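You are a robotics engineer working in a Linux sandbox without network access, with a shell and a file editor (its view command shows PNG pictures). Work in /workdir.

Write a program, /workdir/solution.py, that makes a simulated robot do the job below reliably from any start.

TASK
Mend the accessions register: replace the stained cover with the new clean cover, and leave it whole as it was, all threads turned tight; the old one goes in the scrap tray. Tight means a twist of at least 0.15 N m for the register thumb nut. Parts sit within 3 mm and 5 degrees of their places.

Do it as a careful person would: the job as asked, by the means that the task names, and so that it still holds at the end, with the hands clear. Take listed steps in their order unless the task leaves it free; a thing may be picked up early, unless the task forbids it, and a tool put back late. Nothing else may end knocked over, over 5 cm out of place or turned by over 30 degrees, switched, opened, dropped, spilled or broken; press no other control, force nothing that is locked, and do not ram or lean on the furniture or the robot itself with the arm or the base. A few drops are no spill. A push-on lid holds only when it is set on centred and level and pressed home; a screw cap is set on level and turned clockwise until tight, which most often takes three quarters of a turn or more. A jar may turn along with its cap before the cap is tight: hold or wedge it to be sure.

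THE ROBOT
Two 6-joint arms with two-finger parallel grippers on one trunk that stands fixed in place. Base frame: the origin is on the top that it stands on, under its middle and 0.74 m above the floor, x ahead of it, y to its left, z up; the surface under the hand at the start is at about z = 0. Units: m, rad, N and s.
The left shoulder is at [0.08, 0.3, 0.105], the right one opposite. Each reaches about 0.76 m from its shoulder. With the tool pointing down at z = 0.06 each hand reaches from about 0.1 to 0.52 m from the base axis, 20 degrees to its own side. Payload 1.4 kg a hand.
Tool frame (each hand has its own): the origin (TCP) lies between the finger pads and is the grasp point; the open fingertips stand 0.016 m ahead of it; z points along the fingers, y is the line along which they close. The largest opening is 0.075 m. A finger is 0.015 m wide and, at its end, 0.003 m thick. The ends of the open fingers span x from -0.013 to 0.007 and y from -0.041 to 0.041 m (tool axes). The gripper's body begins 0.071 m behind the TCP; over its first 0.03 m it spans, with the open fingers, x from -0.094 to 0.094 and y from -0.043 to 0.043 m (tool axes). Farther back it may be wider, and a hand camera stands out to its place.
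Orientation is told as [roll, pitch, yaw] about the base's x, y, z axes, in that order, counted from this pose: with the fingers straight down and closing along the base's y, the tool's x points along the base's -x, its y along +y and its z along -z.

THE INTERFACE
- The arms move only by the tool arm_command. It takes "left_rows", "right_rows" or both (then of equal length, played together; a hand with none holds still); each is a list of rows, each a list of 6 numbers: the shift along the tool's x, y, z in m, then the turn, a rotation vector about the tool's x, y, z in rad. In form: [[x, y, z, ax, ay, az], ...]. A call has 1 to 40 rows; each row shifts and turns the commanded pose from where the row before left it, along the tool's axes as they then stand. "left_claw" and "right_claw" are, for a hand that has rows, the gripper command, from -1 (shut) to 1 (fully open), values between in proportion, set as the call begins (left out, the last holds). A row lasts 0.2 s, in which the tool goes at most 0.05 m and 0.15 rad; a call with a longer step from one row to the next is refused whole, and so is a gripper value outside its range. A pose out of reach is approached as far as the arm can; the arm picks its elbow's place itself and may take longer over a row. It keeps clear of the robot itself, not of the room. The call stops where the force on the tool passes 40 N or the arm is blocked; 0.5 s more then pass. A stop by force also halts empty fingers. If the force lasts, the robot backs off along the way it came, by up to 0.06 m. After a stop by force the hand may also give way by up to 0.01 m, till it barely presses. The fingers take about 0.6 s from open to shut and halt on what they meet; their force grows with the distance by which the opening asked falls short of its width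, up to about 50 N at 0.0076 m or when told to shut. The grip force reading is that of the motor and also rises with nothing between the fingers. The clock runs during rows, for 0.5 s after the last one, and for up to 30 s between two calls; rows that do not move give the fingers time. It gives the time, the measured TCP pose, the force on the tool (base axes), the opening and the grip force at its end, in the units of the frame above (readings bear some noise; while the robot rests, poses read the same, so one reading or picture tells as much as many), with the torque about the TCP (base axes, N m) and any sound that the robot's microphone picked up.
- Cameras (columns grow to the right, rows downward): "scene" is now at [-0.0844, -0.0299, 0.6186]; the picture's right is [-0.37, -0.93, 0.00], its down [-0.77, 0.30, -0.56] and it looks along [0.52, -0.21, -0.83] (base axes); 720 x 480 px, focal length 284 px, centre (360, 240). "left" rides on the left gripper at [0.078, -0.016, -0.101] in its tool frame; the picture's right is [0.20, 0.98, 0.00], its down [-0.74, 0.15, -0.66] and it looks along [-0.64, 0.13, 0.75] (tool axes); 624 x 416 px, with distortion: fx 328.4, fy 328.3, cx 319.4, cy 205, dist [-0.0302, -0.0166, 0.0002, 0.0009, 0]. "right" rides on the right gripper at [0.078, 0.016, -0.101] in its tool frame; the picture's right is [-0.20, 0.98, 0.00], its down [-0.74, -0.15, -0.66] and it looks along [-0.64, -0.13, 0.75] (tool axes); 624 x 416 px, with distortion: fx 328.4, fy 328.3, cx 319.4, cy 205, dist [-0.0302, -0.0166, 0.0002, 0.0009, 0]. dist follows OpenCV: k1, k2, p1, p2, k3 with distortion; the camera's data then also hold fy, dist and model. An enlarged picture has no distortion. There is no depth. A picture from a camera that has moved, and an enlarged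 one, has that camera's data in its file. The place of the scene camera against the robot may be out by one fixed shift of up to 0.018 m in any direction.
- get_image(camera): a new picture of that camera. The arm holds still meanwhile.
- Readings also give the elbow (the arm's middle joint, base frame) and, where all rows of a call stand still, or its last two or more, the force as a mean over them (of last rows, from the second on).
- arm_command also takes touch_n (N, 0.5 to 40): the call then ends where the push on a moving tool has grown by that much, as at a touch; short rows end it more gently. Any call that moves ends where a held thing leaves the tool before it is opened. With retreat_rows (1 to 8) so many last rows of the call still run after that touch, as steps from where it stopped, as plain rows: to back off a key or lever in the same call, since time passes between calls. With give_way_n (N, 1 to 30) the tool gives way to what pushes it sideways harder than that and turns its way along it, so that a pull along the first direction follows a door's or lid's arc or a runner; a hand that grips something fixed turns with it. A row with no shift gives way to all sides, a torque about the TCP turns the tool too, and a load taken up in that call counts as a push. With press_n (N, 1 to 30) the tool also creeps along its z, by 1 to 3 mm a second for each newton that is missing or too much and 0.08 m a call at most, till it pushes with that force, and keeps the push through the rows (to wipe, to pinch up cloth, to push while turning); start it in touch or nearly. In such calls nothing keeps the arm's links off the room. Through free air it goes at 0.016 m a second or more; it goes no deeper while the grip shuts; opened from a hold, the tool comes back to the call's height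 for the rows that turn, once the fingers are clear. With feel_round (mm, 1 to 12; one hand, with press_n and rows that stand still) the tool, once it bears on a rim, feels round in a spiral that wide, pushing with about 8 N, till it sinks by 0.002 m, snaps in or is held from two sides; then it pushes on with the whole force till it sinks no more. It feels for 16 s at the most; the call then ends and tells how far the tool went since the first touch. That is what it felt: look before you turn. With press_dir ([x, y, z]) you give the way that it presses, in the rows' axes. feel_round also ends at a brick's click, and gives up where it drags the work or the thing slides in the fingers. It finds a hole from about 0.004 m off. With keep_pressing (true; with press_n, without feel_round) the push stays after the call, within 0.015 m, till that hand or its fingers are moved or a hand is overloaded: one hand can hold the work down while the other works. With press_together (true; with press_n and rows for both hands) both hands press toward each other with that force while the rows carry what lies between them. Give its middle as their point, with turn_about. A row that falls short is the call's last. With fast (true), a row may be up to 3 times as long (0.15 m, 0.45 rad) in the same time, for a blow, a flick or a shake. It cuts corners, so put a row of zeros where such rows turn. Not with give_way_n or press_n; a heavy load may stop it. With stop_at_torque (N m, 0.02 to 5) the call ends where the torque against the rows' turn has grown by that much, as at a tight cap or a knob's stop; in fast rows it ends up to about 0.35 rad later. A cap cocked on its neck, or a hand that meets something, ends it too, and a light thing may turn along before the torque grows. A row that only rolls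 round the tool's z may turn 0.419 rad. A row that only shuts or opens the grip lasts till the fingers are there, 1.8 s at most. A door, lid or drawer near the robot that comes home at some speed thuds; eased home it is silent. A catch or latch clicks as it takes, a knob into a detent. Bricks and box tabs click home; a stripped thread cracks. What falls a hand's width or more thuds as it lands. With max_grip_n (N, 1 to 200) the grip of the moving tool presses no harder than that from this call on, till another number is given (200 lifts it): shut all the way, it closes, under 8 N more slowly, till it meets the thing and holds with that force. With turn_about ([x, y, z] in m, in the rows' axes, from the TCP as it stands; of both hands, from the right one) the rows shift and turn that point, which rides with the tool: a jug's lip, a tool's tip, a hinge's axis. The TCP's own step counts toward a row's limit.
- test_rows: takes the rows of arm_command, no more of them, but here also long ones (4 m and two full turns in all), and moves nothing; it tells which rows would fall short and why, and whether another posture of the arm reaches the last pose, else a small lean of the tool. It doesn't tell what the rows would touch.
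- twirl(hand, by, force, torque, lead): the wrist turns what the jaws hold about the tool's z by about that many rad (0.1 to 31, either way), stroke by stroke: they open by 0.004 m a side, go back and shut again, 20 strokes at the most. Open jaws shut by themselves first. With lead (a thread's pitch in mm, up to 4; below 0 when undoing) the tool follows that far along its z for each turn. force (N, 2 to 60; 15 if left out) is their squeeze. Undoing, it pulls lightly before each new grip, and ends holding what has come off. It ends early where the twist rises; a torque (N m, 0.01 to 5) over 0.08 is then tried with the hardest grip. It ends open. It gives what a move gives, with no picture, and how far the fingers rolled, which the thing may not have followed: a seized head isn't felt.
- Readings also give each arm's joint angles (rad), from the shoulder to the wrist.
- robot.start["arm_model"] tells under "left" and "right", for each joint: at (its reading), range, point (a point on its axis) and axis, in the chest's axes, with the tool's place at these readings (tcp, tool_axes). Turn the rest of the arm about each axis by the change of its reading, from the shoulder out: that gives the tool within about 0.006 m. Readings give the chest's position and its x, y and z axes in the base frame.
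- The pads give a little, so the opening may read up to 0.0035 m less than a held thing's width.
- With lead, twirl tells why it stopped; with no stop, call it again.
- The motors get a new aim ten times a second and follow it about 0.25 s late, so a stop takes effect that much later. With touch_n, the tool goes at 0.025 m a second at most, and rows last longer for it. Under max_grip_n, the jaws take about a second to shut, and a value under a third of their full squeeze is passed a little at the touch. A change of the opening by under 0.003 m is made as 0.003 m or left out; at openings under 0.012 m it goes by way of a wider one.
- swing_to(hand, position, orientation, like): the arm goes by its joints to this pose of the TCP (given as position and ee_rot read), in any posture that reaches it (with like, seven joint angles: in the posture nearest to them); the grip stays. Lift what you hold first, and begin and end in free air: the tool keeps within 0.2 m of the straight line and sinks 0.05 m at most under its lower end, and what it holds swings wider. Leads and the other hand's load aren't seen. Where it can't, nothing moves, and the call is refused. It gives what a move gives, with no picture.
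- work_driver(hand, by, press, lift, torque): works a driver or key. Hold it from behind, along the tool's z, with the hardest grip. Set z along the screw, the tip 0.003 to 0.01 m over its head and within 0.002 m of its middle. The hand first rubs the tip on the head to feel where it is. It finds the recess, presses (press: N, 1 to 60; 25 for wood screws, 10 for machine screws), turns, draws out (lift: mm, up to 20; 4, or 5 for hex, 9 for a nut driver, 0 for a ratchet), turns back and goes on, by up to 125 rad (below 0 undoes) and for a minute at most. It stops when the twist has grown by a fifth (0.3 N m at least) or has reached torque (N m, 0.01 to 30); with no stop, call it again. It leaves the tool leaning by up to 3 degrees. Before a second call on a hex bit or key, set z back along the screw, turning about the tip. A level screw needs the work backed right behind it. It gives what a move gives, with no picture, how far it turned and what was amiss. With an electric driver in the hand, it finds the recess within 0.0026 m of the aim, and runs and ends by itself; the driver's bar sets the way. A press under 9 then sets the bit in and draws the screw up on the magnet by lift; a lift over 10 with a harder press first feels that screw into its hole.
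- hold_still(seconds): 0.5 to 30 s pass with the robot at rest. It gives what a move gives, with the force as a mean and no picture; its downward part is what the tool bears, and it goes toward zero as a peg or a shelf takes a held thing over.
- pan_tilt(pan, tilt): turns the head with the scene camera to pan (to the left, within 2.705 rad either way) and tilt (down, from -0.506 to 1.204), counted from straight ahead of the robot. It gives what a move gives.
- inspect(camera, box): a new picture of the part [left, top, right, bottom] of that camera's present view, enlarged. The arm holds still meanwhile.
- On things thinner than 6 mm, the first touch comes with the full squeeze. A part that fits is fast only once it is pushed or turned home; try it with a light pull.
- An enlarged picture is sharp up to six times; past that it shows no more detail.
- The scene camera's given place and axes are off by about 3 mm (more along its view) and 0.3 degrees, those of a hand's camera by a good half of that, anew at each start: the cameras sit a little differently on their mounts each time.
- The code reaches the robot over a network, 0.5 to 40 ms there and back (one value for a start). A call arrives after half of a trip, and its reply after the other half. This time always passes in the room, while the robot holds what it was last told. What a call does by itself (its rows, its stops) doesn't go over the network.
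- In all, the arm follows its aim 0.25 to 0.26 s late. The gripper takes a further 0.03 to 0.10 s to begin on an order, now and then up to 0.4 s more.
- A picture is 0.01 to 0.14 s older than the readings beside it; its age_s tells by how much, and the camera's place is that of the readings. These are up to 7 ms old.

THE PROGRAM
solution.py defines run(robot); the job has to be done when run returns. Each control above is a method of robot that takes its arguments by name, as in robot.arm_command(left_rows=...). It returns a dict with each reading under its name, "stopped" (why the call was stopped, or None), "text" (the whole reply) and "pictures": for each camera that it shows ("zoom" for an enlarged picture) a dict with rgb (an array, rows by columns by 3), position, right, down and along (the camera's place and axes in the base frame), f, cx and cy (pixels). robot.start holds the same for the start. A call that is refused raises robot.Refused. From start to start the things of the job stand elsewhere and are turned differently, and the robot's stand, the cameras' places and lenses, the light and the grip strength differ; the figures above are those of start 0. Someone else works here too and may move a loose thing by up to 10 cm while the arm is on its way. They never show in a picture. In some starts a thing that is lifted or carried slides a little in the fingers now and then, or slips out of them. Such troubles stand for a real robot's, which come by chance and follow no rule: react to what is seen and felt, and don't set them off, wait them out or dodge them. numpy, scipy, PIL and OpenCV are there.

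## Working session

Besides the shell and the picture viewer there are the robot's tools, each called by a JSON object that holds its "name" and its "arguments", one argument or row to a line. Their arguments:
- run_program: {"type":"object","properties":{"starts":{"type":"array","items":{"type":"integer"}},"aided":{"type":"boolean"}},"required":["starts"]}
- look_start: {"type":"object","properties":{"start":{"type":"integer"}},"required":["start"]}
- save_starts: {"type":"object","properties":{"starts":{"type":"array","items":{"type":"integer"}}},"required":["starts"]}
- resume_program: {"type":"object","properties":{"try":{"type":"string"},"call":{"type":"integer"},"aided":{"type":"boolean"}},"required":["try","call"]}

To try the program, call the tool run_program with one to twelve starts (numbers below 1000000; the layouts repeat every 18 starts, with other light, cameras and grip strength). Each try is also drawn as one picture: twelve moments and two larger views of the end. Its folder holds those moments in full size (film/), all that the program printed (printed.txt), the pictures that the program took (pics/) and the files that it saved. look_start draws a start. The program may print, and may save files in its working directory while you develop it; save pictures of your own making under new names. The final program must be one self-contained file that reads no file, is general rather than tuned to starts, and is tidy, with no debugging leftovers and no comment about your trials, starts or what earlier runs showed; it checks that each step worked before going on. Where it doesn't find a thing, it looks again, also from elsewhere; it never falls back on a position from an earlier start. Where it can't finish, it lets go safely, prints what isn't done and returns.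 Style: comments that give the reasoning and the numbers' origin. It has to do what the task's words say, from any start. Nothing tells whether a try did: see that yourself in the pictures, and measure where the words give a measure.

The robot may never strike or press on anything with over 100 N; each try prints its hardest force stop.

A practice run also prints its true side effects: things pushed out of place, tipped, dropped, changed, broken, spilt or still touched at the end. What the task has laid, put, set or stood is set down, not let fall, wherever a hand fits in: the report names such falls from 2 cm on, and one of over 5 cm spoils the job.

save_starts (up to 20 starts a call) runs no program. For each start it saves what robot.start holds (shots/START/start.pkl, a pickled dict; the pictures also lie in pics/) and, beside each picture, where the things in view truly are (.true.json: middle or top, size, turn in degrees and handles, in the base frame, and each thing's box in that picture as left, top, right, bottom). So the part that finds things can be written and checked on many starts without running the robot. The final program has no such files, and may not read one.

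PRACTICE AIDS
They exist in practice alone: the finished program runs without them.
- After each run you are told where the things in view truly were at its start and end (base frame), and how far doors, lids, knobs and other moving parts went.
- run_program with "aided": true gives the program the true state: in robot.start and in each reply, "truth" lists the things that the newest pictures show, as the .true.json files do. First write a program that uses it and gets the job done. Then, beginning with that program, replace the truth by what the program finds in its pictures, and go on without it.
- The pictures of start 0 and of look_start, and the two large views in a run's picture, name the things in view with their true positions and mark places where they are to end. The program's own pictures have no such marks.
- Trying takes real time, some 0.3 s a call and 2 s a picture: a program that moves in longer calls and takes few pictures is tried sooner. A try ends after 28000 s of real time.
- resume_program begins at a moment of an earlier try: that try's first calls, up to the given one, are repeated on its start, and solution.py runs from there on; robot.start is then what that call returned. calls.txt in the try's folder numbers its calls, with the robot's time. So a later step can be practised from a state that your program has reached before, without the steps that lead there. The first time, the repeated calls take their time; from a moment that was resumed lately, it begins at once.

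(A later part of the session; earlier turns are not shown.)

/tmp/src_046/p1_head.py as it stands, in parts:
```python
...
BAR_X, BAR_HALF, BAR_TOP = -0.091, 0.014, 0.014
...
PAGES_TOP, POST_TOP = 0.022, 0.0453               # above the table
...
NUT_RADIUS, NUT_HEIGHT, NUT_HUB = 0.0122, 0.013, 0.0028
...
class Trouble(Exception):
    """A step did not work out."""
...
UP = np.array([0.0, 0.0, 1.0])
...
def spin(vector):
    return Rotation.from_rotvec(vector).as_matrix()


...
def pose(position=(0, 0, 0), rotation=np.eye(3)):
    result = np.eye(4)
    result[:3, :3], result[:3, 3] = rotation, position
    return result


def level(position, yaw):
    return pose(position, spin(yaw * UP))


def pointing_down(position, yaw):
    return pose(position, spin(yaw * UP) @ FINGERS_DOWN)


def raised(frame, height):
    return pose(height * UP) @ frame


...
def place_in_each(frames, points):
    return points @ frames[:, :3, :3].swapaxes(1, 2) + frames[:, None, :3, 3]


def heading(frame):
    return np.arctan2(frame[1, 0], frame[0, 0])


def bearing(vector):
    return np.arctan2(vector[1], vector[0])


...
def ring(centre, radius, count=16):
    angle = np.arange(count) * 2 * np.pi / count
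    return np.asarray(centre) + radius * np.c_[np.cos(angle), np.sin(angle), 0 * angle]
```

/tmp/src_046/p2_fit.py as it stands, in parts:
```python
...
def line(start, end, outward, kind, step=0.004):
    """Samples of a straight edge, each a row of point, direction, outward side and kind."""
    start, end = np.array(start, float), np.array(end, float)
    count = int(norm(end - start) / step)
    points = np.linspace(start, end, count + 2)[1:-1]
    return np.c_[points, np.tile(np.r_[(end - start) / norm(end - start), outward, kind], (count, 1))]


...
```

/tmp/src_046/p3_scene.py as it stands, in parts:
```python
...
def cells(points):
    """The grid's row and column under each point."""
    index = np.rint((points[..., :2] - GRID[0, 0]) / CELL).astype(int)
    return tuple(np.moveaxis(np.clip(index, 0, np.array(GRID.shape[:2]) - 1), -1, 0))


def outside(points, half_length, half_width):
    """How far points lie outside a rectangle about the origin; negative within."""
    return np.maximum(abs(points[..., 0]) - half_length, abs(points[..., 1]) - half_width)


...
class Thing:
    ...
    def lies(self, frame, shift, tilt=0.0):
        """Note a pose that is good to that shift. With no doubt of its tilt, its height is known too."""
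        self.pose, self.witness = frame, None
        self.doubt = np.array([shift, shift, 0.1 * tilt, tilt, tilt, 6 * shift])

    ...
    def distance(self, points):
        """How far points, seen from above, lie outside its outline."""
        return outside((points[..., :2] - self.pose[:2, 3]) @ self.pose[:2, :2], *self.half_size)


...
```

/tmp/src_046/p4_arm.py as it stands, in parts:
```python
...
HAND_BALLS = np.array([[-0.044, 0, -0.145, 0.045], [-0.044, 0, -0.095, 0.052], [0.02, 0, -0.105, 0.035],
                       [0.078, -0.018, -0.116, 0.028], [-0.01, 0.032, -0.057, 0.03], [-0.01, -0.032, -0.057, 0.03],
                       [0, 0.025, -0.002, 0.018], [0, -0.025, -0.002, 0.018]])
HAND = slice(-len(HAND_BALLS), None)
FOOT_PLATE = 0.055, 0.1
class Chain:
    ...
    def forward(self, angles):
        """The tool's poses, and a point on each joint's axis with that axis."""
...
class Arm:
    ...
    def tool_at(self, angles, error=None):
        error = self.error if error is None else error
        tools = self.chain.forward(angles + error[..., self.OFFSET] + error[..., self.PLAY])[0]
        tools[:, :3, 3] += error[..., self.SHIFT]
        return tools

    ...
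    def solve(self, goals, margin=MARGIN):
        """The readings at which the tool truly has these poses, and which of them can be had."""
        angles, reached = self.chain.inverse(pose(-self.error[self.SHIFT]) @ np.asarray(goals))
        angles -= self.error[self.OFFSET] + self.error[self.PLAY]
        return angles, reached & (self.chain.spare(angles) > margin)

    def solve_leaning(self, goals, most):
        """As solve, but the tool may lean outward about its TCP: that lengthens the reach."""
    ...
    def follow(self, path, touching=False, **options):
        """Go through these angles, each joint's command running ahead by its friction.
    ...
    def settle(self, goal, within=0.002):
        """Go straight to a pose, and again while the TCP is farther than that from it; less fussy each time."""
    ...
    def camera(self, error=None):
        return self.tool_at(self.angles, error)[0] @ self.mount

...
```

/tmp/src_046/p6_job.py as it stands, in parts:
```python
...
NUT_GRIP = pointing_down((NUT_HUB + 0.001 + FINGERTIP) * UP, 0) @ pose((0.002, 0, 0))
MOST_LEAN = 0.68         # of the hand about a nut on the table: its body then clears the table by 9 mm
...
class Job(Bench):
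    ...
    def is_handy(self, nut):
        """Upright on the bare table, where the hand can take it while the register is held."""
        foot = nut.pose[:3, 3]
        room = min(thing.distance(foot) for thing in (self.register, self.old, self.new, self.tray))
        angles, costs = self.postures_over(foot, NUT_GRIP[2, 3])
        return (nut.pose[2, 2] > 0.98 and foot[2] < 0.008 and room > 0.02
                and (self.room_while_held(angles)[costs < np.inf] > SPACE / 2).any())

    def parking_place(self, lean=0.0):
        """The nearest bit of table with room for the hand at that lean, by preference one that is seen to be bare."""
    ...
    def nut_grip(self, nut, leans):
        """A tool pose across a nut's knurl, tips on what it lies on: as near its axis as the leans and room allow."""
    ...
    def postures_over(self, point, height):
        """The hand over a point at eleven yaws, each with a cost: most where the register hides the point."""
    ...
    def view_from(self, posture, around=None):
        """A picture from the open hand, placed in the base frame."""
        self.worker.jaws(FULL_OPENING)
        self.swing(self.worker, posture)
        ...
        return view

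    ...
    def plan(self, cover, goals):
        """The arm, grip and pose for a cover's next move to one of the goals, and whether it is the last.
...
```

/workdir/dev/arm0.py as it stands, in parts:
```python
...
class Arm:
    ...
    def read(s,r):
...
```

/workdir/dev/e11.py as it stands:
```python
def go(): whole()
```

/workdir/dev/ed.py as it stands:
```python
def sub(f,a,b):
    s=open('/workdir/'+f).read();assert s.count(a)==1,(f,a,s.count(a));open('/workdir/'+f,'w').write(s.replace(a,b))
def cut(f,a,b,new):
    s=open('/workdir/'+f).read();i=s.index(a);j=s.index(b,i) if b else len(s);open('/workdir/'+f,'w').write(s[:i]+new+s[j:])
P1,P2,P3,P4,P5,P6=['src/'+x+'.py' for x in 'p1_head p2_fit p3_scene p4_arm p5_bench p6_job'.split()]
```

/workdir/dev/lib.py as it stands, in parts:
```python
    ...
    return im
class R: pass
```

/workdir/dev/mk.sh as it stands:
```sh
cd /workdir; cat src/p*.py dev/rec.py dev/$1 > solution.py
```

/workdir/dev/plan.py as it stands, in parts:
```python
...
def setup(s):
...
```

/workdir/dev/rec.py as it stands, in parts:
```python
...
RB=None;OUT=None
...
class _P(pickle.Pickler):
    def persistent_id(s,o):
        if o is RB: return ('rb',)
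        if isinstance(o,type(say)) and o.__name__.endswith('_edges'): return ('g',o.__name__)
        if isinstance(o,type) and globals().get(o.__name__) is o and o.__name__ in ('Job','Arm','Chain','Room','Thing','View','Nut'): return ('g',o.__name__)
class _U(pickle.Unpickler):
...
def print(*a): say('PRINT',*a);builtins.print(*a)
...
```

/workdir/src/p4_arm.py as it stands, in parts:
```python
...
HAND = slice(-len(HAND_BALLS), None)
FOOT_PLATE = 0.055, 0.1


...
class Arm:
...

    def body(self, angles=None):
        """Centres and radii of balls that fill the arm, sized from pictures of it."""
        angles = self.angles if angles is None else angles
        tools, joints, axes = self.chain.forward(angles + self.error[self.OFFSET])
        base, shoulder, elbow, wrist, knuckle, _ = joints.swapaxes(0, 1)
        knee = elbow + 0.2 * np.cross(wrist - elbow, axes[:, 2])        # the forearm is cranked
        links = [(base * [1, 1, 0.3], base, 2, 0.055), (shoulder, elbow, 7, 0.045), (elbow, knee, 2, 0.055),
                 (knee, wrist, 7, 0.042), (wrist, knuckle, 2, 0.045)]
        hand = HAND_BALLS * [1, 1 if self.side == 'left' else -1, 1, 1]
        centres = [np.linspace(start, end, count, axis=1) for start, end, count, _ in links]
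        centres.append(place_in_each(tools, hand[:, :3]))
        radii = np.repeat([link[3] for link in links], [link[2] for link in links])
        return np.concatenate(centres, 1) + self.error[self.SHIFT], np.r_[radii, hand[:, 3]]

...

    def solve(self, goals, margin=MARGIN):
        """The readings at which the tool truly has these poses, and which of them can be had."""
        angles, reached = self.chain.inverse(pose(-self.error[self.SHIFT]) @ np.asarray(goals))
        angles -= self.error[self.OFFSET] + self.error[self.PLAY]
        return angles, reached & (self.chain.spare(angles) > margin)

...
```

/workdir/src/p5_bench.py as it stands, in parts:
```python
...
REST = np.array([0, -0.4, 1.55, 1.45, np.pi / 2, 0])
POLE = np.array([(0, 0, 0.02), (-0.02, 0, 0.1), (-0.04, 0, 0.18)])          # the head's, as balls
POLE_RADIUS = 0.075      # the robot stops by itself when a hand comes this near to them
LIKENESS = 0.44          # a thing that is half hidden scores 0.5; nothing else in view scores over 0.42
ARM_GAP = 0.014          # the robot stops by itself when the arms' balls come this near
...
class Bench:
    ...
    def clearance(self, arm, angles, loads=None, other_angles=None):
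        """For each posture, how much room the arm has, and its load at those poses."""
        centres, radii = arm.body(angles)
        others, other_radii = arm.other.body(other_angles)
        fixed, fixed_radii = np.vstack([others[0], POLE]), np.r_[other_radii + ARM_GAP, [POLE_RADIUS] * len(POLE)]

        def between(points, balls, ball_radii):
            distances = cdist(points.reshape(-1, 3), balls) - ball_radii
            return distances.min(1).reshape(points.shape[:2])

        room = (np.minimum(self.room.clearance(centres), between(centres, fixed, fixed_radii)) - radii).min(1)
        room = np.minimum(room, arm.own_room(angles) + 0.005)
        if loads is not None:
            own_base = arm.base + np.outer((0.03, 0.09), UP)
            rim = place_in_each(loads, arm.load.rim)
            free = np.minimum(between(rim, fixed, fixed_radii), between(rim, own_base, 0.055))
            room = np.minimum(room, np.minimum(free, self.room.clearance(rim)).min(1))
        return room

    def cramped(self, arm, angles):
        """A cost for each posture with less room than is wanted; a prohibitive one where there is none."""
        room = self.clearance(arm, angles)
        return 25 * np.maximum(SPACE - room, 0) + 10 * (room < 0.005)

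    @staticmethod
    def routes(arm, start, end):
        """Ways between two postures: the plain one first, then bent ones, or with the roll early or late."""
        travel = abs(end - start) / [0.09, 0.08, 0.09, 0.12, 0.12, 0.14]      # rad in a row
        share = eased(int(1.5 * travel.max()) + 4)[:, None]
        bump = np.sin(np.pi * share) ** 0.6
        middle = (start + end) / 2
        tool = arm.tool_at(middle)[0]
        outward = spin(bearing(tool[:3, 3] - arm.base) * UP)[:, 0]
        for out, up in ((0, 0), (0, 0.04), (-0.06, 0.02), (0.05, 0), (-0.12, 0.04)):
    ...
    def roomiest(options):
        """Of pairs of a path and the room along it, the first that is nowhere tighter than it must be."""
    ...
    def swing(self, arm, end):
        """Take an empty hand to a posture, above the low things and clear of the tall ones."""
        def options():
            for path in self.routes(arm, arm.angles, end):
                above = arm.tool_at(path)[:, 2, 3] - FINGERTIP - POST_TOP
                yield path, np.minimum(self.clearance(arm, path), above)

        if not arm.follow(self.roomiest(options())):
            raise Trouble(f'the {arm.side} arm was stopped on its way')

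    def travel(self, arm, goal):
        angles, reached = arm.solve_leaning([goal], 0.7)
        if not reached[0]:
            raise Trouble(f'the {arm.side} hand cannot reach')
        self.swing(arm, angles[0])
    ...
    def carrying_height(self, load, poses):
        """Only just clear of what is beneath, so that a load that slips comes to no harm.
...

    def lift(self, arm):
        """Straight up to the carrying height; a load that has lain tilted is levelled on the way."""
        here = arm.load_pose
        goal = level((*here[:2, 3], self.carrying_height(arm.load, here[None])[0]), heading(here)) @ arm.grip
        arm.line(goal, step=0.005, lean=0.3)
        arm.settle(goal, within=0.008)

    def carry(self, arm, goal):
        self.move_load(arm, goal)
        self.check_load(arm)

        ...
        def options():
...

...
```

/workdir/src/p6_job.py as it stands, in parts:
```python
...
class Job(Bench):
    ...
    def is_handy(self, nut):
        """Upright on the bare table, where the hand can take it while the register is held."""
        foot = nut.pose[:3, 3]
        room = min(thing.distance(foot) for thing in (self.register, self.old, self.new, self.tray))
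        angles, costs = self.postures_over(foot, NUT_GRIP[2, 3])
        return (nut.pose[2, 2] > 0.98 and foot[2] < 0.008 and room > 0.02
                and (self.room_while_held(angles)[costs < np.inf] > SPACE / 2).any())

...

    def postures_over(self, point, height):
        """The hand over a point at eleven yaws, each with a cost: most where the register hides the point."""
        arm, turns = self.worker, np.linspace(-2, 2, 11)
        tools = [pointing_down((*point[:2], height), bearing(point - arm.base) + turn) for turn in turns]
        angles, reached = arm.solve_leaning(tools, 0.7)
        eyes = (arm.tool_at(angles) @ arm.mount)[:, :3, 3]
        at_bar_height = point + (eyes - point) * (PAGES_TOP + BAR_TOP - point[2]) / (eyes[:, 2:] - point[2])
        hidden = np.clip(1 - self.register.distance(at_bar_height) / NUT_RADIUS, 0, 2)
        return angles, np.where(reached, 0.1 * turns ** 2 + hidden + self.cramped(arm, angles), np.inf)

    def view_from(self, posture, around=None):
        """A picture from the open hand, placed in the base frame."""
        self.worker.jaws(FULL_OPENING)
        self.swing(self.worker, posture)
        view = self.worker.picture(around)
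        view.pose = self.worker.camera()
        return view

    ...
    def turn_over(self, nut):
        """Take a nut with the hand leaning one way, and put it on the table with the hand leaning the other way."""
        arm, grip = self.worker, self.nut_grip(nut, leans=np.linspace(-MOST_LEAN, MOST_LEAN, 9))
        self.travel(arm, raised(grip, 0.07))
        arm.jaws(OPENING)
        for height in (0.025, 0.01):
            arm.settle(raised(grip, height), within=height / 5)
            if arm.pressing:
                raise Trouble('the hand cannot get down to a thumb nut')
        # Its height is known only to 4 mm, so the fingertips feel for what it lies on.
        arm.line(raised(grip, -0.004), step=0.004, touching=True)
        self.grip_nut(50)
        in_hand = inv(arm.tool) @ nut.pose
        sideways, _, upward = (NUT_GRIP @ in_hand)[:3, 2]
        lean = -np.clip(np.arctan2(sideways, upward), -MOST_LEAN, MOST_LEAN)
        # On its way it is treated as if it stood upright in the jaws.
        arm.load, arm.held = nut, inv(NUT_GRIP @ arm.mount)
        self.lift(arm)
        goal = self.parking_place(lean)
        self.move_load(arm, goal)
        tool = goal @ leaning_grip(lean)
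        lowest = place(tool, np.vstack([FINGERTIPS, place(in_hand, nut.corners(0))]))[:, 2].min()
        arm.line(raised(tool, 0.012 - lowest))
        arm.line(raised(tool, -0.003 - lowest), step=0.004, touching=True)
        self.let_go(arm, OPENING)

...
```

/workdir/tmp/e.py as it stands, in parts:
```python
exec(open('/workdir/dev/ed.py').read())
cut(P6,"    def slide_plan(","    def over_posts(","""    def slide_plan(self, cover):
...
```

{"name": "resume_program", "arguments": {
  "try": "047_start212",
  "call": 346
}}

```text
start 212: the program ran to its end; ended at 793 s after 7 calls; force stops 0; side effects: register nut0 is still touched; picture: runs/048_start212/film.png
truly, at the start (base frame, m): accessions register middle [0.294, 0.078, 0.023], turned -82.0 degrees; clean cover middle [0.27, 0.35, 0.007], turned 85.0 degrees; register thumb nut middle [0.24, 0.162, 0.042], turned -82.0 degrees; register thumb nut middle [0.323, 0.173, 0.042], turned -82.0 degrees; stained cover middle [0.294, 0.078, 0.029], turned -82.0 degrees; scrap tray top [0.29, -0.23, 0.004], turned -90.0 degrees; scrap tray middle [0.29, -0.23, 0.012], turned -90.0 degrees; register leaflet middle [0.554, 0.155, 0.133], turned -88.0 degrees
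truly, at the end (base frame, m): accessions register middle [0.293, 0.077, 0.023], turned -83.0 degrees; clean cover middle [0.291, 0.076, 0.029], turned -84.0 degrees; register thumb nut middle [0.324, 0.172, 0.042], turned -92.0 degrees; stained cover middle [0.282, -0.237, 0.011], turned -91.0 degrees; scrap tray top [0.29, -0.23, 0.004], turned -90.0 degrees; scrap tray middle [0.29, -0.23, 0.012], turned -90.0 degrees
time: 792.5
left_position: [0.0391, 0.0933, 0.0396]
left_ee_rot: [0.014, -0.166, -2.779]
left_wrist_force: [1.6, 2.9, -2.0]
left_moment: [-0.04, 0.01, -0.05]
left_width: 0.0238
left_gripper_force: 53.3
left_joint angles: [1.744, -0.204, 0.0, 2.334, 0.915, 1.436, -1.028]
left_elbow: [0.0661, 0.333, 0.364]
left hand out of reach, approached as far as the arm can: row 8 (row 8: the arm would meet the robot's body; short by 0.003 m and 0.052 rad)
right_position: [0.2613, -0.3022, 0.2752]
right_ee_rot: [0.009, -0.551, -0.012]
right_wrist_force: [-0.5, 1.9, -2.4]
right_moment: [0.05, -0.05, -0.04]
right_width: 0.0
right_gripper_force: 0.2
right_joint angles: [-0.019, -0.412, 0.0, 1.557, 1.445, 1.5
['stopped', 'text', 'time', 'left_position', 'left_ee_rot', 'left_wrist_force', 'left_moment', 'left_width', 'left_gripper_force', 'left_joint angles', 'left_elbow', 'left hand out of reach, approached as far as the arm can', 'right_position', 'right_ee_rot', 'right_wrist_force', 'right_moment', 'right_width', 'right_gripper_force', 'right_joint angles', 'right_elbow', "left joints allow a turn about the tool's z of", 'chest position', 'chest axes', 'head pan, tilt', 'pictures', 'arm_model']
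(0, 0, 0.03) every row is in reach
(0.03, 0, 0) every row is in reach
(0, 0.03, 0) every row is in reach
(0.02, 0.02, 0) every row is in reach
(0.02, 0.02, 0.01) every row is in reach
(0, -0.03, 0) left hand would fall short: row 1 (row 1: the arm would meet the robot's body; short by 0.02 m and 0.0 rad; no clear posture reaches the last pose from here)
(-0.03, 0, 0) left hand would fall short: row 1 (row 1: the arm would meet the robot's body; short by 0.03 m and 0.0 rad; no clear posture reaches the last pose from here; it does with
```

```bash
cd /workdir; python - <<'EOF'
exec(open('/workdir/dev/ed.py').read())
cut(P4,'''    def body(self, angles=None):''','''    def solve(self, goals, margin=MARGIN):''','''    def balls(self, angles):
        """Centres and radii of balls that fill the arm, sized from pictures of it, where its motors think it is."""
        tools, joints, axes = self.chain.forward(angles)
        base, shoulder, elbow, wrist, knuckle, _ = joints.swapaxes(0, 1)
        knee = elbow + 0.2 * np.cross(wrist - elbow, axes[:, 2])        # the forearm is cranked
        links = [(base * [1, 1, 0.3], base, 2, 0.055), (shoulder, elbow, 7, 0.045), (elbow, knee, 2, 0.055),
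                 (knee, wrist, 7, 0.042), (wrist, knuckle, 2, 0.045)]
        hand = HAND_BALLS * [1, 1 if self.side == 'left' else -1, 1, 1]
        centres = [np.linspace(start, end, count, axis=1) for start, end, count, _ in links]
        centres.append(place_in_each(tools, hand[:, :3]))
        radii = np.repeat([link[3] for link in links], [link[2] for link in links])
        return np.concatenate(centres, 1), np.r_[radii, hand[:, 3]]

    def body(self, angles=None):
        """The same where it truly is."""
        centres, radii = self.balls((self.angles if angles is None else angles) + self.error[self.OFFSET])
        return centres + self.error[self.SHIFT], radii

    def own_room(self, angles):
        """How far the hand is from its base, its upper arm, the foot plates and the head's pole.

        Below zero the robot won't go on; it judges that by its readings.
        """
        centres, radii = self.balls(angles)
        apart = norm(centres[:, HAND, None] - centres[:, None, :9], axis=3) - radii[HAND, None] - radii[:9]
        pole = norm(centres[:, :, None] - POLE, axis=3) - radii[:, None] - POLE_RADIUS
        ends = centres[:, [-5, -2, -1]]          # the camera and the fingertips
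        ends[..., 1] = abs(ends[..., 1])
        ends -= abs(self.chain.base)
        plate = np.hypot(np.maximum(outside(ends, *FOOT_PLATE), 0), np.maximum(ends[..., 2] - 0.02, 0))
        plate -= (0.065, 0.03, 0.03)
        return np.min([apart.min((1, 2)), pole.min((1, 2)), plate.min(1)], axis=0)

''')
a='''POLE = np.array([(0, 0, 0.02), (-0.02, 0, 0.1), (-0.04, 0, 0.18)])          # the head's, as balls
POLE_RADIUS = 0.075      # the robot stops by itself when a hand comes this near to them
'''
sub(P5,a,'')
sub(P4,'FOOT_PLATE = 0.055, 0.1\n','FOOT_PLATE = 0.055, 0.1\n'+a)
cut(P5,'''        others, other_radii = arm.other.body(other_angles)''','''    def cramped(self, arm, angles):''','''        others, other_radii = arm.other.body(other_angles)

        def between(points, balls, ball_radii):
            distances = cdist(points.reshape(-1, 3), balls) - ball_radii
            return distances.min(1).reshape(points.shape[:2])

        def in_the_open(points):
            return np.minimum(self.room.clearance(points), between(points, others[0], other_radii + ARM_GAP))

        room = np.minimum((in_the_open(centres) - radii).min(1), arm.own_room(angles) + 0.005)
        if loads is not None:
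            rim, own_base = place_in_each(loads, arm.load.rim), arm.base + np.outer((0.03, 0.09), UP)
            free = [in_the_open(rim), between(rim, own_base, 0.055), between(rim, POLE, POLE_RADIUS)]
            room = np.minimum(room, np.min(free, axis=(0, 2)))
        return room

''')
sub(P5,'''    @staticmethod
    def routes(arm, start, end):''','''    def make_room(self, arm, goal):
        """Go straight to a pose or, if the arm would be cramped there, to a roomier one beside it."""
        shifts = np.vstack([0 * UP, ring(0 * UP, 0.03), ring(0 * UP, 0.06)])
        goals = [pose(shift) @ goal for shift in shifts]
        angles, reached = arm.solve_leaning(goals, 0.3)
        costs = self.cramped(arm, angles) + 5 * norm(shifts, axis=1) + 100 * ~reached
        arm.line(goals[costs.argmin()], step=0.01, lean=0.3)

    @staticmethod
    def routes(arm, start, end):''')
sub(P5,'''        if not arm.follow(self.roomiest(options())):
            raise Trouble(f'the {arm.side} arm was stopped on its way')
''','''        try:
            if not arm.follow(self.roomiest(options())):
                raise Trouble(f'the {arm.side} arm was stopped on its way')
        except Trouble:
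            self.make_room(arm, arm.tool)     # at one of its own limits, the robot only takes moves that lead away
            raise
''')
cut(P5,'''    def lift(self, arm):''','''    def carry(self, arm, goal):''','''    def lifted(self, arm):
        """The tool's pose with its load level, straight above where it is, at the carrying height."""
        here = arm.load_pose
        return level((*here[:2, 3], self.carrying_height(arm.load, here[None])[0]), heading(here)) @ arm.grip

    def lift(self, arm):
        goal = self.lifted(arm)
        arm.line(goal, step=0.005, lean=0.3)
        arm.settle(goal, within=0.008)

''')
sub(P6,'''        arm.load, arm.held = nut, inv(NUT_GRIP @ arm.mount)
        self.lift(arm)
        goal = self.parking_place(lean)
''','''        arm.load, arm.held = nut, inv(NUT_GRIP @ arm.mount)
        # The hand may have leant for lack of room, so it rises first, and may step aside as it straightens.
        upright = self.lifted(arm)
        arm.line(raised(arm.tool, (upright - arm.tool)[2, 3]), step=0.005, lean=0.3)
        self.make_room(arm, upright)
        goal = self.parking_place(lean)
''')
EOF
cat > /tmp/t.py <<'EOF'
__name__='x';exec(open('/workdir/dev/plan.py').read())
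j=setup(14);a=j.worker;q=np.array([1.744,-0.204,2.334,0.915,1.436,-1.028]);print(a.own_room(q),j.clearance(a,q))
c,r=a.balls(q);d=norm(c[0][:,None]-POLE,axis=2)-r[:,None]-POLE_RADIUS;print(d[-12:].round(3).T);print(c[0][-12:].T)
EOF
python /tmp/t.py; python dev/plan.py 2>&1 | cut -c1-190 | awk '{print}' > /tmp/plan_new.txt; grep -E "FAIL|slide|via" /tmp/plan_new.txt
```

```text
Traceback (most recent call last):
  File "/tmp/t.py", line 2, in <module>
    j=setup(14);a=j.worker;q=np.array([1.744,-0.204,2.334,0.915,1.436,-1.028]);print(a.own_room(q),j.clearance(a,q))
  File "<string>", line 4, in setup
  File "<string>", line 1489, in __init__
AttributeError: 'R' object has no attribute 'Refused'
```

```bash
cd /workdir; sed -i 's/^class R: pass/class R: Refused=KeyError/' dev/lib.py; python /tmp/t.py; python dev/plan.py 2>&1 | cut -c1-190 > /tmp/plan_new.txt; grep -E "FAIL|slide|via|Error" /tmp/plan_new.txt; wc -l /tmp/plan_new.txt
```

```text
[-0.036] [-0.031]
[[ 0.2    0.166  0.163  0.082  0.073  0.021  0.067  0.122  0.008  0.044 -0.005  0.03 ]
 [ 0.134  0.096  0.093  0.011  0.012 -0.027  0.038  0.105 -0.01   0.028  0.021  0.048]
 [ 0.08   0.04   0.037 -0.036 -0.012 -0.019  0.052  0.119  0.033  0.059  0.085  0.102]]
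[[0.031 0.024 0.024 0.016 0.02  0.013 0.073 0.122 0.05  0.027 0.048 0.031]
 [0.134 0.097 0.097 0.051 0.089 0.085 0.108 0.146 0.064 0.124 0.071 0.117]
 [0.306 0.284 0.284 0.215 0.19  0.14  0.14  0.141 0.098 0.097 0.042 0.041]]
2  [r t0.30 y-7 r0.48>0.29 c64 o109] |  [l t0.00 y2 r0.23>0.15 c34 o29 via [0.3  0.33 0.  ] 22] [l t0.00 y-2 r0.16>0.38 c37 o32]
5  [r t0.00 y-2 r0.37>0.28 c56 o79] |  slide [0.06 0.  ] at [0. 0.] [l t0.00 y2 r0.19>0.38 c40 o47]
9  [l t0.45 y-9 r0.29>0.52 c38 o85] |  [l t0.30 y-3 r0.16>0.17 c26 o21 via [0.29 0.42 0.  ] 45] [l t0.00 y-2 r0.17>0.32 c37 o32]
10  [r t0.15 y-4 r0.46>0.29 c40 o111] |  slide [0.06 0.  ] at [0. 0.] [l t0.00 y-2 r0.17>0.35 c32 o40]
12  [r t0.15 y-4 r0.41>0.29 c79 o91] |  slide [0.06 0.  ] at [0. 0.] [l t0.00 y2 r0.19>0.33 c32 o39]
13  [l t0.00 y-2 r0.40>0.37 c44 o102] |  slide [-0.11  0.05] at [0. 0.] [l t0.00 y-2 r0.47>0.38 c118 o113]
14  [l t0.30 y-7 r0.25>0.50 c28 o82] |  [l t0.00 y2 r0.20>0.18 c31 o26 via [0.27 0.47 0.  ] 45] [l t0.00 y-2 r0.18>0.29 c37 o32]
16  [l t0.00 y-2 r0.38>0.39 c56 o104 via [ 0.34 -0.02  0.02] -113] [r t0.00 y2 r0.48>0.29 c57 o89] |  [l t0.00 y-2 r0.19>0.38 c60 o57]
17  [l t0.00 y-2 r0.41>0.37 c44 o110] |  slide [-0.09  0.  ] at [0. 0.] [l t0.15 y-4 r0.48>0.36 c104 o138]
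18 /tmp/plan_new.txt
```

```bash
cd /workdir; python - <<'EOF'
exec(open('/workdir/dev/ed.py').read())
cut(P6,'''    def postures_over(self, point, height):''','''    def view_from(self, posture, around=None):''','''    def postures_over(self, point, height, most_lean=0.7):
        """The hand over a point at eleven yaws, leaning outward where reach or room demand it.

        Each posture has a cost, most of all where the register hides the point from the camera.
        """
        arm, over = self.worker, level((*point[:2], height), bearing(point - self.worker.base))
        turns, leans = np.reshape(np.meshgrid(np.linspace(-2, 2, 11), np.linspace(0, most_lean, 8)), (2, -1))
        angles, reached = arm.solve([over @ pose(rotation=spin((0, -lean, 0))) @ pointing_down(0 * UP, turn)
                                     for turn, lean in zip(turns, leans)])
        eyes = (arm.tool_at(angles) @ arm.mount)[:, :3, 3]
        at_bar_height = point + (eyes - point) * (PAGES_TOP + BAR_TOP - point[2]) / (eyes[:, 2:] - point[2])
        hidden = np.clip(1 - self.register.distance(at_bar_height) / NUT_RADIUS, 0, 2)
        costs = np.where(reached, 0.1 * turns ** 2 + 0.5 * leans + hidden + self.cramped(arm, angles), np.inf)
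        best = 11 * costs.reshape(-1, 11).argmin(0) + np.arange(11)
        return angles[best], costs[best]

''')
sub(P6,"self.postures_over(foot, NUT_GRIP[2, 3])","self.postures_over(foot, NUT_GRIP[2, 3], most_lean=0.1)")
EOF
cat > dev/nutmap.py <<'EOF'
__name__='x';exec(open('/workdir/dev/plan.py').read())
j=setup(int(sys.argv[1]));a=j.worker;n=j.nuts[0];j.new.lies(j.register.pose,.001);j.old.lies(raised(j.tray.pose,.004),.001);j.top=j.new;j.turns_out[1]=0.
Y=np.arange(.66,-.2,-.03);print('      y from',Y[0],'step -.03; . handy  o movable  v no view  g no grip')
for x in np.arange(.6,-.04,-.03):
    s=''
    for y in Y:
        n.lies(level((x,y,0),0),.001)
        if j.register.distance(n.pose[:3,3])<.012: s+='R';continue
        if j.room.tall[cells(n.pose[:3,3])]: s+='L';continue
        q,c=j.postures_over(np.array([x,y,.008]),.085);k=np.argmin(c[:-4]+c[4:]);v=np.isfinite(c[[k,k+4]]).all() and j.clearance(a,q[[k,k+4]]).min()>-.012
        try: g=j.clearance(a,a.solve([j.nut_grip(n,np.linspace(-MOST_LEAN,MOST_LEAN,9))])[0])[0]>-.005
        except Trouble: g=False
        s+='#' if not(v or g) else 'v' if not v else 'g' if not g else '.' if j.is_handy(n) else 'o'
    print('%5.2f'%x,s)
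EOF
timeout 550 python dev/nutmap.py 14
```

```text
      y from 0.66 step -.03; . handy  o movable  v no view  g no grip
 0.60 vooooooooLLLLLLLLLLLLLLLLL###
 0.57 ooooo..ooLLLLLLLLLLLLLLLL##vv
 0.54 ooo....ooLLLLLLLLLLLLLLLL#vvv
 0.51 oo......ooLLLLLLLLLLLLLLL#ovv
 0.48 .........oLLLLLLLLLLLLLLLooov
 0.45 .........ooooggggoooooooooooo
 0.42 ..........ooooooooooooooooooo
 0.39 ....................ooRoooooo
 0.36 ...............oRRRRRRRRooooo
 0.33 ................RRRRRRRRooooo
 0.30 ................RRRRRRRRooooo
 0.27 ................RRRRRRRRooooo
 0.24 ................RRRRRRRRooooo
 0.21 ................RRRRRoooooooo
 0.18 ......................ooooooo
 0.15 ........oooooooo.........oooo
 0.12 ........ogg###ggoo...ooo.oooo
 0.09 ........gg#####goo.ooovoo..oo
 0.06 ........gg#####gg..oo###vv.oo
 0.03 .......oog#####ggooo######oog
-0.00 .......oog####gggoov######voo
-0.03 .........o##voooo.ov######voo
```

```bash
cd /workdir; bash dev/mk.sh e11.py
```

```text
(no output)
```

{"name": "run_program", "arguments": {
  "starts": [212,209,217,205],
  "aided": true
}}

```text
start 212: the program ran to its end; ended at 18 s after 7 calls; force stops 0; side effects: none; picture: runs/049_start212/film.png
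truly, at the start (base frame, m): accessions register middle [0.294, 0.078, 0.023], turned -82.0 degrees; clean cover middle [0.27, 0.35, 0.007], turned 85.0 degrees; register thumb nut middle [0.24, 0.162, 0.042], turned -82.0 degrees; register thumb nut middle [0.323, 0.173, 0.042], turned -82.0 degrees; stained cover middle [0.294, 0.078, 0.029], turned -82.0 degrees; scrap tray top [0.29, -0.23, 0.004], turned -90.0 degrees; scrap tray middle [0.29, -0.23, 0.012], turned -90.0 degrees; register leaflet middle [0.554, 0.155, 0.133], turned -88.0 degrees
truly, at the end (base frame, m): accessions register middle [0.294, 0.078, 0.023], turned -82.0 degrees; clean cover middle [0.27, 0.35, 0.007], turned 85.0 degrees; register thumb nut middle [0.24, 0.162, 0.042], turned -82.0 degrees; register thumb nut middle [0.323, 0.173, 0.042], turned -82.0 degrees; stained cover middle [0.294, 0.078, 0.029], turned -82.0 degrees; scrap tray top [0.29, -0.23, 0.004], turned -90.0 degrees; scrap tray middle [0.29, -0.23, 0.012], turned -90.0 degrees; register leaflet middle [0.554, 0.155, 0.133], turned -88.0 degrees
  File "solution.py", line 2333, in whole
    return stages([step(n) for n in 'find_things draw_near_new_cover take_nuts_off scrap_old_cover fit_new_cover put_nuts_on tighten_in_turn check_all
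  File "solution.py", line 2306, in stages
  File "solution.py", line 2299, in checkpoint
    _P(open(f'{CK}/{_key(r)}.pkl','wb')).dump((job,label,RB.n,{k:v for k,v in RB.start.items() if k!='pictures'}))
_pickle.PicklingError: Can't pickle <class '<run_path>.Trouble'>: import of module '<run_path>' failed

start 209: the program ran to its end; ended at 18 s after 7 calls; force stops 0; side effects: none; picture: runs/049_start209/film.png
truly, at the start (base frame, m): accessions register middle [0.302, 0.085, 0.023], turned -86.0 degrees; clean cover middle [0.256, 0.389, 0.007], turned -99.0 degrees; register thumb nut middle [0.253, 0.173, 0.042], turned -86.0 degrees; register thumb nut middle [0.336, 0.179, 0.042], turned -86.0 degrees; stained cover middle [0.302, 0.085, 0.029], turned -86.0 degrees; scrap tray top [0.34, -0.18, 0.004], turned -90.0 degrees; scrap tray middle [0.34, -0.18, 0.012], turned -90.0 degrees; register leaflet middle [0.59, 0.088, 0.133], turned -91.0 degrees
truly, at the end (base frame, m): accessions register middle [0.302, 0.085, 0.023], turned -86.0 degrees; clean cover middle [0.256, 0.389, 0.007], turned -99.0 degrees; register thumb nut middle [0.253, 0.173, 0.042], turned -86.0 degrees; register thumb nut middle [0.336, 0.179, 0.042], turned -86.0 degrees; stained cover middle [0.302, 0.085, 0.029], turned -86.0 degrees; scrap tray top [0.34, -0.18, 0.004], turned -90.0 degrees; scrap tray middle [0.34, -0.18, 0.012], turned -90.0 degrees; register leaflet middle [0.59, 0.088, 0.133], turned -91.0 degrees
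  File "solution.py", line 2333, in whole
    return stages([step(n) for n in 'find_things draw_near_new_cover take_nuts_off scrap_old_cover fit_new_cover put_nuts_on tighten_in_turn check_all
  File "solution.py", line 2306, in stages
  File "solution.py", line 2299, in checkpoint
    _P(open(f'{CK}/{_key(r)}.pkl','wb')).dump((job,label,RB.n,{k:v for k,v in RB.start.items() if k!='pictures'}))
_pickle.PicklingError: Can't pickle <class '<run_path>.Trouble'>: import of module '<run_path>' failed

start 217: the program ran to its end; ended at 18 s after 7 calls; force stops 0; side effects: none; picture: runs/049_start217/film.png
truly, at the start (base frame, m): accessions register middle [0.374, 0.017, 0.023], turned -98.0 degrees; clean cover middle [0.257, 0.302, 0.007], turned 144.0 degrees; register thumb nut middle [0.346, 0.113, 0.042], turned -98.0 degrees; register thumb nut middle [0.429, 0.101, 0.042], turned -98.0 degrees; stained cover middle [0.374, 0.017, 0.029], turned -98.0 degrees; scrap tray top [0.34, -0.28, 0.004], turned -90.0 degrees; scrap tray middle [0.34, -0.28, 0.012], turned -90.0 degrees; register leaflet middle [0.585, 0.136, 0.133], turned -89.0 degrees
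truly, at the end (base frame, m): accessions register middle [0.374, 0.017, 0.023], turned -98.0 degrees; clean cover middle [0.257, 0.302, 0.007], turned 144.0 degrees; register thumb nut middle [0.346, 0.113, 0.042], turned -98.0 degrees; register thumb nut middle [0.429, 0.101, 0.042], turned -98.0 degrees; stained cover middle [0.374, 0.017, 0.029], turned -98.0 degrees; scrap tray top [0.34, -0.28, 0.004], turned -90.0 degrees; scrap tray middle [0.34, -0.28, 0.012], turned -90.0 degrees; register leaflet middle [0.585, 0.136, 0.133], turned -89.0 degrees
  File "solution.py", line 2333, in whole
    return stages([step(n) for n in 'find_things draw_near_new_cover take_nuts_off scrap_old_cover fit_new_cover put_nuts_on tighten_in_turn check_all
  File "solution.py", line 2306, in stages
  File "solution.py", line 2299, in checkpoint
    _P(open(f'{CK}/{_key(r)}.pkl','wb')).dump((job,label,RB.n,{k:v for k,v in RB.start.items() if k!='pictures'}))
_pickle.PicklingError: Can't pickle <class '<run_path>.Trouble'>: import of module '<run_path>' failed

start 205: the program ran to its end; ended at 18 s after 7 calls; force stops 0; side effects: none; picture: runs/049_start205/film.png
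truly, at the start (base frame, m): accessions register middle [0.337, 0.006, 0.023], turned -91.0 degrees; clean cover middle [0.326, 0.267, 0.007], turned -173.0 degrees; register thumb nut middle [0.297, 0.098, 0.042], turned -91.0 degrees; register thumb nut middle [0.381, 0.096, 0.042], turned -91.0 degrees; stained cover middle [0.337, 0.006, 0.029], turned -91.0 degrees; scrap tray top [0.34, -0.28, 0.004], turned -90.0 degrees; scrap tray middle [0.34, -0.28, 0.012], turned -90.0 degrees; register leaflet middle [0.608, 0.055, 0.133], turned -90.0 degrees
truly, at the end (base frame, m): accessions register middle [0.337, 0.006, 0.023], turned -91.0 degrees; clean cover middle [0.326, 0.267, 0.007], turned -173.0 degrees; register thumb nut middle [0.297, 0.098, 0.042], turned -91.0 degrees; register thumb nut middle [0.381, 0.096, 0.042], turned -91.0 degrees; stained cover middle [0.337, 0.006, 0.029], turned -91.0 degrees; scrap tray top [0.34, -0.28, 0.004], turned -90.0 degrees; scrap tray middle [0.34, -0.28, 0.012], turned -90.0 degrees
  File "solution.py", line 2333, in whole
    return stages([step(n) for n in 'find_things draw_near_new_cover take_nuts_off scrap_old_cover fit_new_cover put_nuts_on tighten_in_turn check_all
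  File "solution.py", line 2306, in stages
  File "solution.py", line 2299, in checkpoint
    _P(open(f'{CK}/{_key(r)}.pkl','wb')).dump((job,label,RB.n,{k:v for k,v in RB.start.items() if k!='pictures'}))
_pickle.PicklingError: Can't pickle <class '<run_path>.Trouble'>: import of module '<run_path>' failed
```

```bash
cd /workdir; python - <<'EOF'
exec(open('/workdir/dev/ed.py').read())
sub('dev/rec.py',"        if o is RB: return ('rb',)\n","        if o is RB: return ('rb',)\n        if o is RB.Refused or o is Trouble: return ('g','Trouble')\n")
EOF
bash dev/mk.sh e11.py
```

```text
(no output)
```

{"name": "run_program", "arguments": {
  "starts": [212,209,217,205],
  "aided": true
}}

```text
start 212: the program ran to its end; ended at 1130 s after 482 calls; force stops 0; side effects: none; picture: runs/050_start212/film.png
truly, at the start (base frame, m): accessions register middle [0.294, 0.078, 0.023], turned -82.0 degrees; clean cover middle [0.27, 0.35, 0.007], turned 85.0 degrees; register thumb nut middle [0.24, 0.162, 0.042], turned -82.0 degrees; register thumb nut middle [0.323, 0.173, 0.042], turned -82.0 degrees; stained cover middle [0.294, 0.078, 0.029], turned -82.0 degrees; scrap tray top [0.29, -0.23, 0.004], turned -90.0 degrees; scrap tray middle [0.29, -0.23, 0.012], turned -90.0 degrees; register leaflet middle [0.554, 0.155, 0.133], turned -88.0 degrees
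truly, at the end (base frame, m): accessions register middle [0.292, 0.075, 0.023], turned -84.0 degrees; clean cover middle [0.29, 0.075, 0.029], turned -84.0 degrees; register thumb nut middle [0.24, 0.161, 0.042], turned 51.0 degrees; register thumb nut middle [0.324, 0.17, 0.042], turned -125.0 degrees; stained cover middle [0.285, -0.238, 0.011], turned -91.0 degrees; scrap tray top [0.29, -0.23, 0.004], turned -90.0 degrees; scrap tray middle [0.29, -0.23, 0.012], turned -90.0 degrees; register leaflet middle [0.554, 0.155, 0.133], turned -88.0 degrees

start 209: the program ran to its end; ended at 970 s after 451 calls; force stops 0; side effects: none; picture: runs/050_start209/film.png
truly, at the start (base frame, m): accessions register middle [0.302, 0.085, 0.023], turned -86.0 degrees; clean cover middle [0.256, 0.389, 0.007], turned -99.0 degrees; register thumb nut middle [0.253, 0.173, 0.042], turned -86.0 degrees; register thumb nut middle [0.336, 0.179, 0.042], turned -86.0 degrees; stained cover middle [0.302, 0.085, 0.029], turned -86.0 degrees; scrap tray top [0.34, -0.18, 0.004], turned -90.0 degrees; scrap tray middle [0.34, -0.18, 0.012], turned -90.0 degrees; register leaflet middle [0.59, 0.088, 0.133], turned -91.0 degrees
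truly, at the end (base frame, m): accessions register middle [0.305, 0.084, 0.023], turned -89.0 degrees; clean cover middle [0.304, 0.084, 0.029], turned -89.0 degrees; register thumb nut middle [0.261, 0.174, 0.042], turned 36.0 degrees; register thumb nut middle [0.345, 0.176, 0.042], turned -166.0 degrees; stained cover middle [0.342, -0.192, 0.011], turned -90.0 degrees; scrap tray top [0.34, -0.18, 0.004], turned -90.0 degrees; scrap tray middle [0.34, -0.18, 0.012], turned -90.0 degrees; register leaflet middle [0.59, 0.088, 0.133], turned -91.0 degrees

start 217: the program ran to its end; ended at 998 s after 466 calls; force stops 0; side effects: none; picture: runs/050_start217/film.png
truly, at the start (base frame, m): accessions register middle [0.374, 0.017, 0.023], turned -98.0 degrees; clean cover middle [0.257, 0.302, 0.007], turned 144.0 degrees; register thumb nut middle [0.346, 0.113, 0.042], turned -98.0 degrees; register thumb nut middle [0.429, 0.101, 0.042], turned -98.0 degrees; stained cover middle [0.374, 0.017, 0.029], turned -98.0 degrees; scrap tray top [0.34, -0.28, 0.004], turned -90.0 degrees; scrap tray middle [0.34, -0.28, 0.012], turned -90.0 degrees; register leaflet middle [0.585, 0.136, 0.133], turned -89.0 degrees
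truly, at the end (base frame, m): accessions register middle [0.375, 0.021, 0.023], turned -98.0 degrees; clean cover middle [0.375, 0.022, 0.029], turned -98.0 degrees; register thumb nut middle [0.346, 0.117, 0.042], turned -127.0 degrees; register thumb nut middle [0.429, 0.106, 0.042], turned 168.0 degrees; stained cover middle [0.33, -0.281, 0.011], turned -89.0 degrees; scrap tray top [0.34, -0.28, 0.004], turned -90.0 degrees; scrap tray middle [0.34, -0.28, 0.012], turned -90.0 degrees; register leaflet middle [0.585, 0.136, 0.133], turned -89.0 degrees

start 205: the program ran to its end; ended at 999 s after 481 calls; force stops 0; side effects: none; picture: runs/050_start205/film.png
truly, at the start (base frame, m): accessions register middle [0.337, 0.006, 0.023], turned -91.0 degrees; clean cover middle [0.326, 0.267, 0.007], turned -173.0 degrees; register thumb nut middle [0.297, 0.098, 0.042], turned -91.0 degrees; register thumb nut middle [0.381, 0.096, 0.042], turned -91.0 degrees; stained cover middle [0.337, 0.006, 0.029], turned -91.0 degrees; scrap tray top [0.34, -0.28, 0.004], turned -90.0 degrees; scrap tray middle [0.34, -0.28, 0.012], turned -90.0 degrees; register leaflet middle [0.608, 0.055, 0.133], turned -90.0 degrees
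truly, at the end (base frame, m): accessions register middle [0.337, 0.004, 0.023], turned -94.0 degrees; clean cover middle [0.336, 0.004, 0.029], turned -95.0 degrees; register thumb nut middle [0.302, 0.098, 0.042], turned -83.0 degrees; register thumb nut middle [0.386, 0.092, 0.042], turned -164.0 degrees; stained cover middle [0.337, -0.286, 0.011], turned -90.0 degrees; scrap tray top [0.34, -0.28, 0.004], turned -90.0 degrees; scrap tray middle [0.34, -0.28, 0.012], turned -90.0 degrees
```

```bash
cd /workdir && ls && ls src dev keep && wc -l src/*.py && cat dev/mk.sh && cat dev/e15.py
```

```text
dev
keep
mont.py
pics
runs
shots
solution.py
src
start0
tmp
dev:
a1.py
a2.py
a3.py
a4.py
a5.py
a6.py
a7.py
a8.py
arm0.py
att.py
att2.py
base0.py
cov.py
e1.py
e10.py
e11.py
e12.py
e13.py
e14.py
e15.py
e16.py
e17.py
e2.py
e3.py
e4.py
e5.py
e6.py
e7.py
e8.py
e9.py
ed.py
fing.py
fitlib.py
g.sh
hub.py
lib.py
m.py
mk.sh
mk0.sh
moved.py
nutmap.py
nutpeaks.py
nutsee.py
nutset.py
off.py
plan.py
plan2.py
plot.py
rec.py
replay.py
restvis.py
share.py
square.py
square2.py
surv.py
t1.py
t10.py
t11.py
t12.py
t2.py
t3.py
t4.py
t5.py
t6.py
t7.py
t8.py
t9.py
tr.sh
tray2.py
trayset.py
vis0.py
wide.py
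wide2.py
wide3.py
wide4.py

keep:
sol_046.py
sol_047.py

src:
p1_head.py
p2_fit.py
p3_scene.py
p4_arm.py
p5_bench.py
p6_job.py
   137 src/p1_head.py
   291 src/p2_fit.py
   195 src/p3_scene.py
   407 src/p4_arm.py
   413 src/p5_bench.py
   796 src/p6_job.py
  2239 total
cd /workdir; cat src/p*.py dev/rec.py dev/$1 > solution.py
def nuts_true():
    for e in RB.log[::-1]:
        if e['r'].get('truth'): return [(np.round(np.array(t['centre'])*1e3).astype(int).tolist(),t['tilt']) for t in e['r']['truth'] if 'nut' in t['name'] and 'centre' in t]
_ex=Job.examine
def _ex2(s,nut):
    m=place(nut.pose,NUT_MIDDLE*UP)
    try: _ex(s,nut)
    finally: say('EXAM from',(m*1e3).round(),'to',(place(nut.pose,NUT_MIDDLE*UP)*1e3).round(1),'tilt',round(np.degrees(np.arccos(nut.pose[2,2]))),'true',nuts_true())
Job.examine=_ex2
_ffn=fit_fallen_nut
def fit_fallen_nut(views,middle):
    global say
    keep,say=say,lambda *a:None;Fit.__init__=_fit
    try: r=_ffn(views,middle)
    finally: say=keep;Fit.__init__=_fit2
    pickle.dump(([v.__dict__ for v in views],middle,r,nuts_true()),open(f'views{RB.n:03d}.pkl','wb'))
    cv2.imwrite(f'x{RB.n:03d}.jpg',np.hstack([draw(v,inv(v.pose)@(pose(middle) if r is None else r),nut_edges) for v in views])[...,::-1]);return r

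DROPS={}
_ml=Job.move_load
def _ml2(s,arm,goal):
    key=arm.load.name;n=DROPS.setdefault(key,[0,0]);n[0]+=1
    rng=np.random.default_rng([n[0],len(key),int(abs(RB.start['right_position'][0])*1e4),int(abs(RB.start['left_position'][0])*1e4)])
    if n[1]>=(1 if 'nut' in key else 2) or rng.random()>(.2 if 'nut' in key else .7 if n[1]==0 else .4): return _ml(s,arm,goal)
    n[1]+=1;share=rng.uniform(.15,1)
    def follow(path,**o):
        del arm.follow;k=max(int(share*len(path)),2);arm.follow(path[:k]);arm.jaws(.05);say('DROPPED',key,k,len(path));return False
    arm.follow=follow
    try: _ml(s,arm,goal)
    finally: arm.__dict__.pop('follow',None)
Job.move_load=_ml2
_sv=Job.survey
def _sv2(s,things):
    try: return _sv(s,things)
    finally:
        if any(n[1] for n in DROPS.values()) and s.new.pose is not None:
            T={t['name']:t for t in RB.last.get('truth',[]) if 'centre' in t}
            say('SURVEY',*['%s est %s %d t%d true %s %s t%s;'%(c.name[:5],(place(c.pose,.007*UP)*1e3).round().astype(int),np.degrees(heading(c.pose)),np.degrees(tilt_of(c.pose)),*((np.round(np.array(T[c.name]['centre'])*1e3).astype(int),T[c.name]['yaw'],T[c.name]['tilt']) if c.name in T else '???')) for c in (s.old,s.new) if c in things])
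Job.survey=_sv2
def go(): whole()
```

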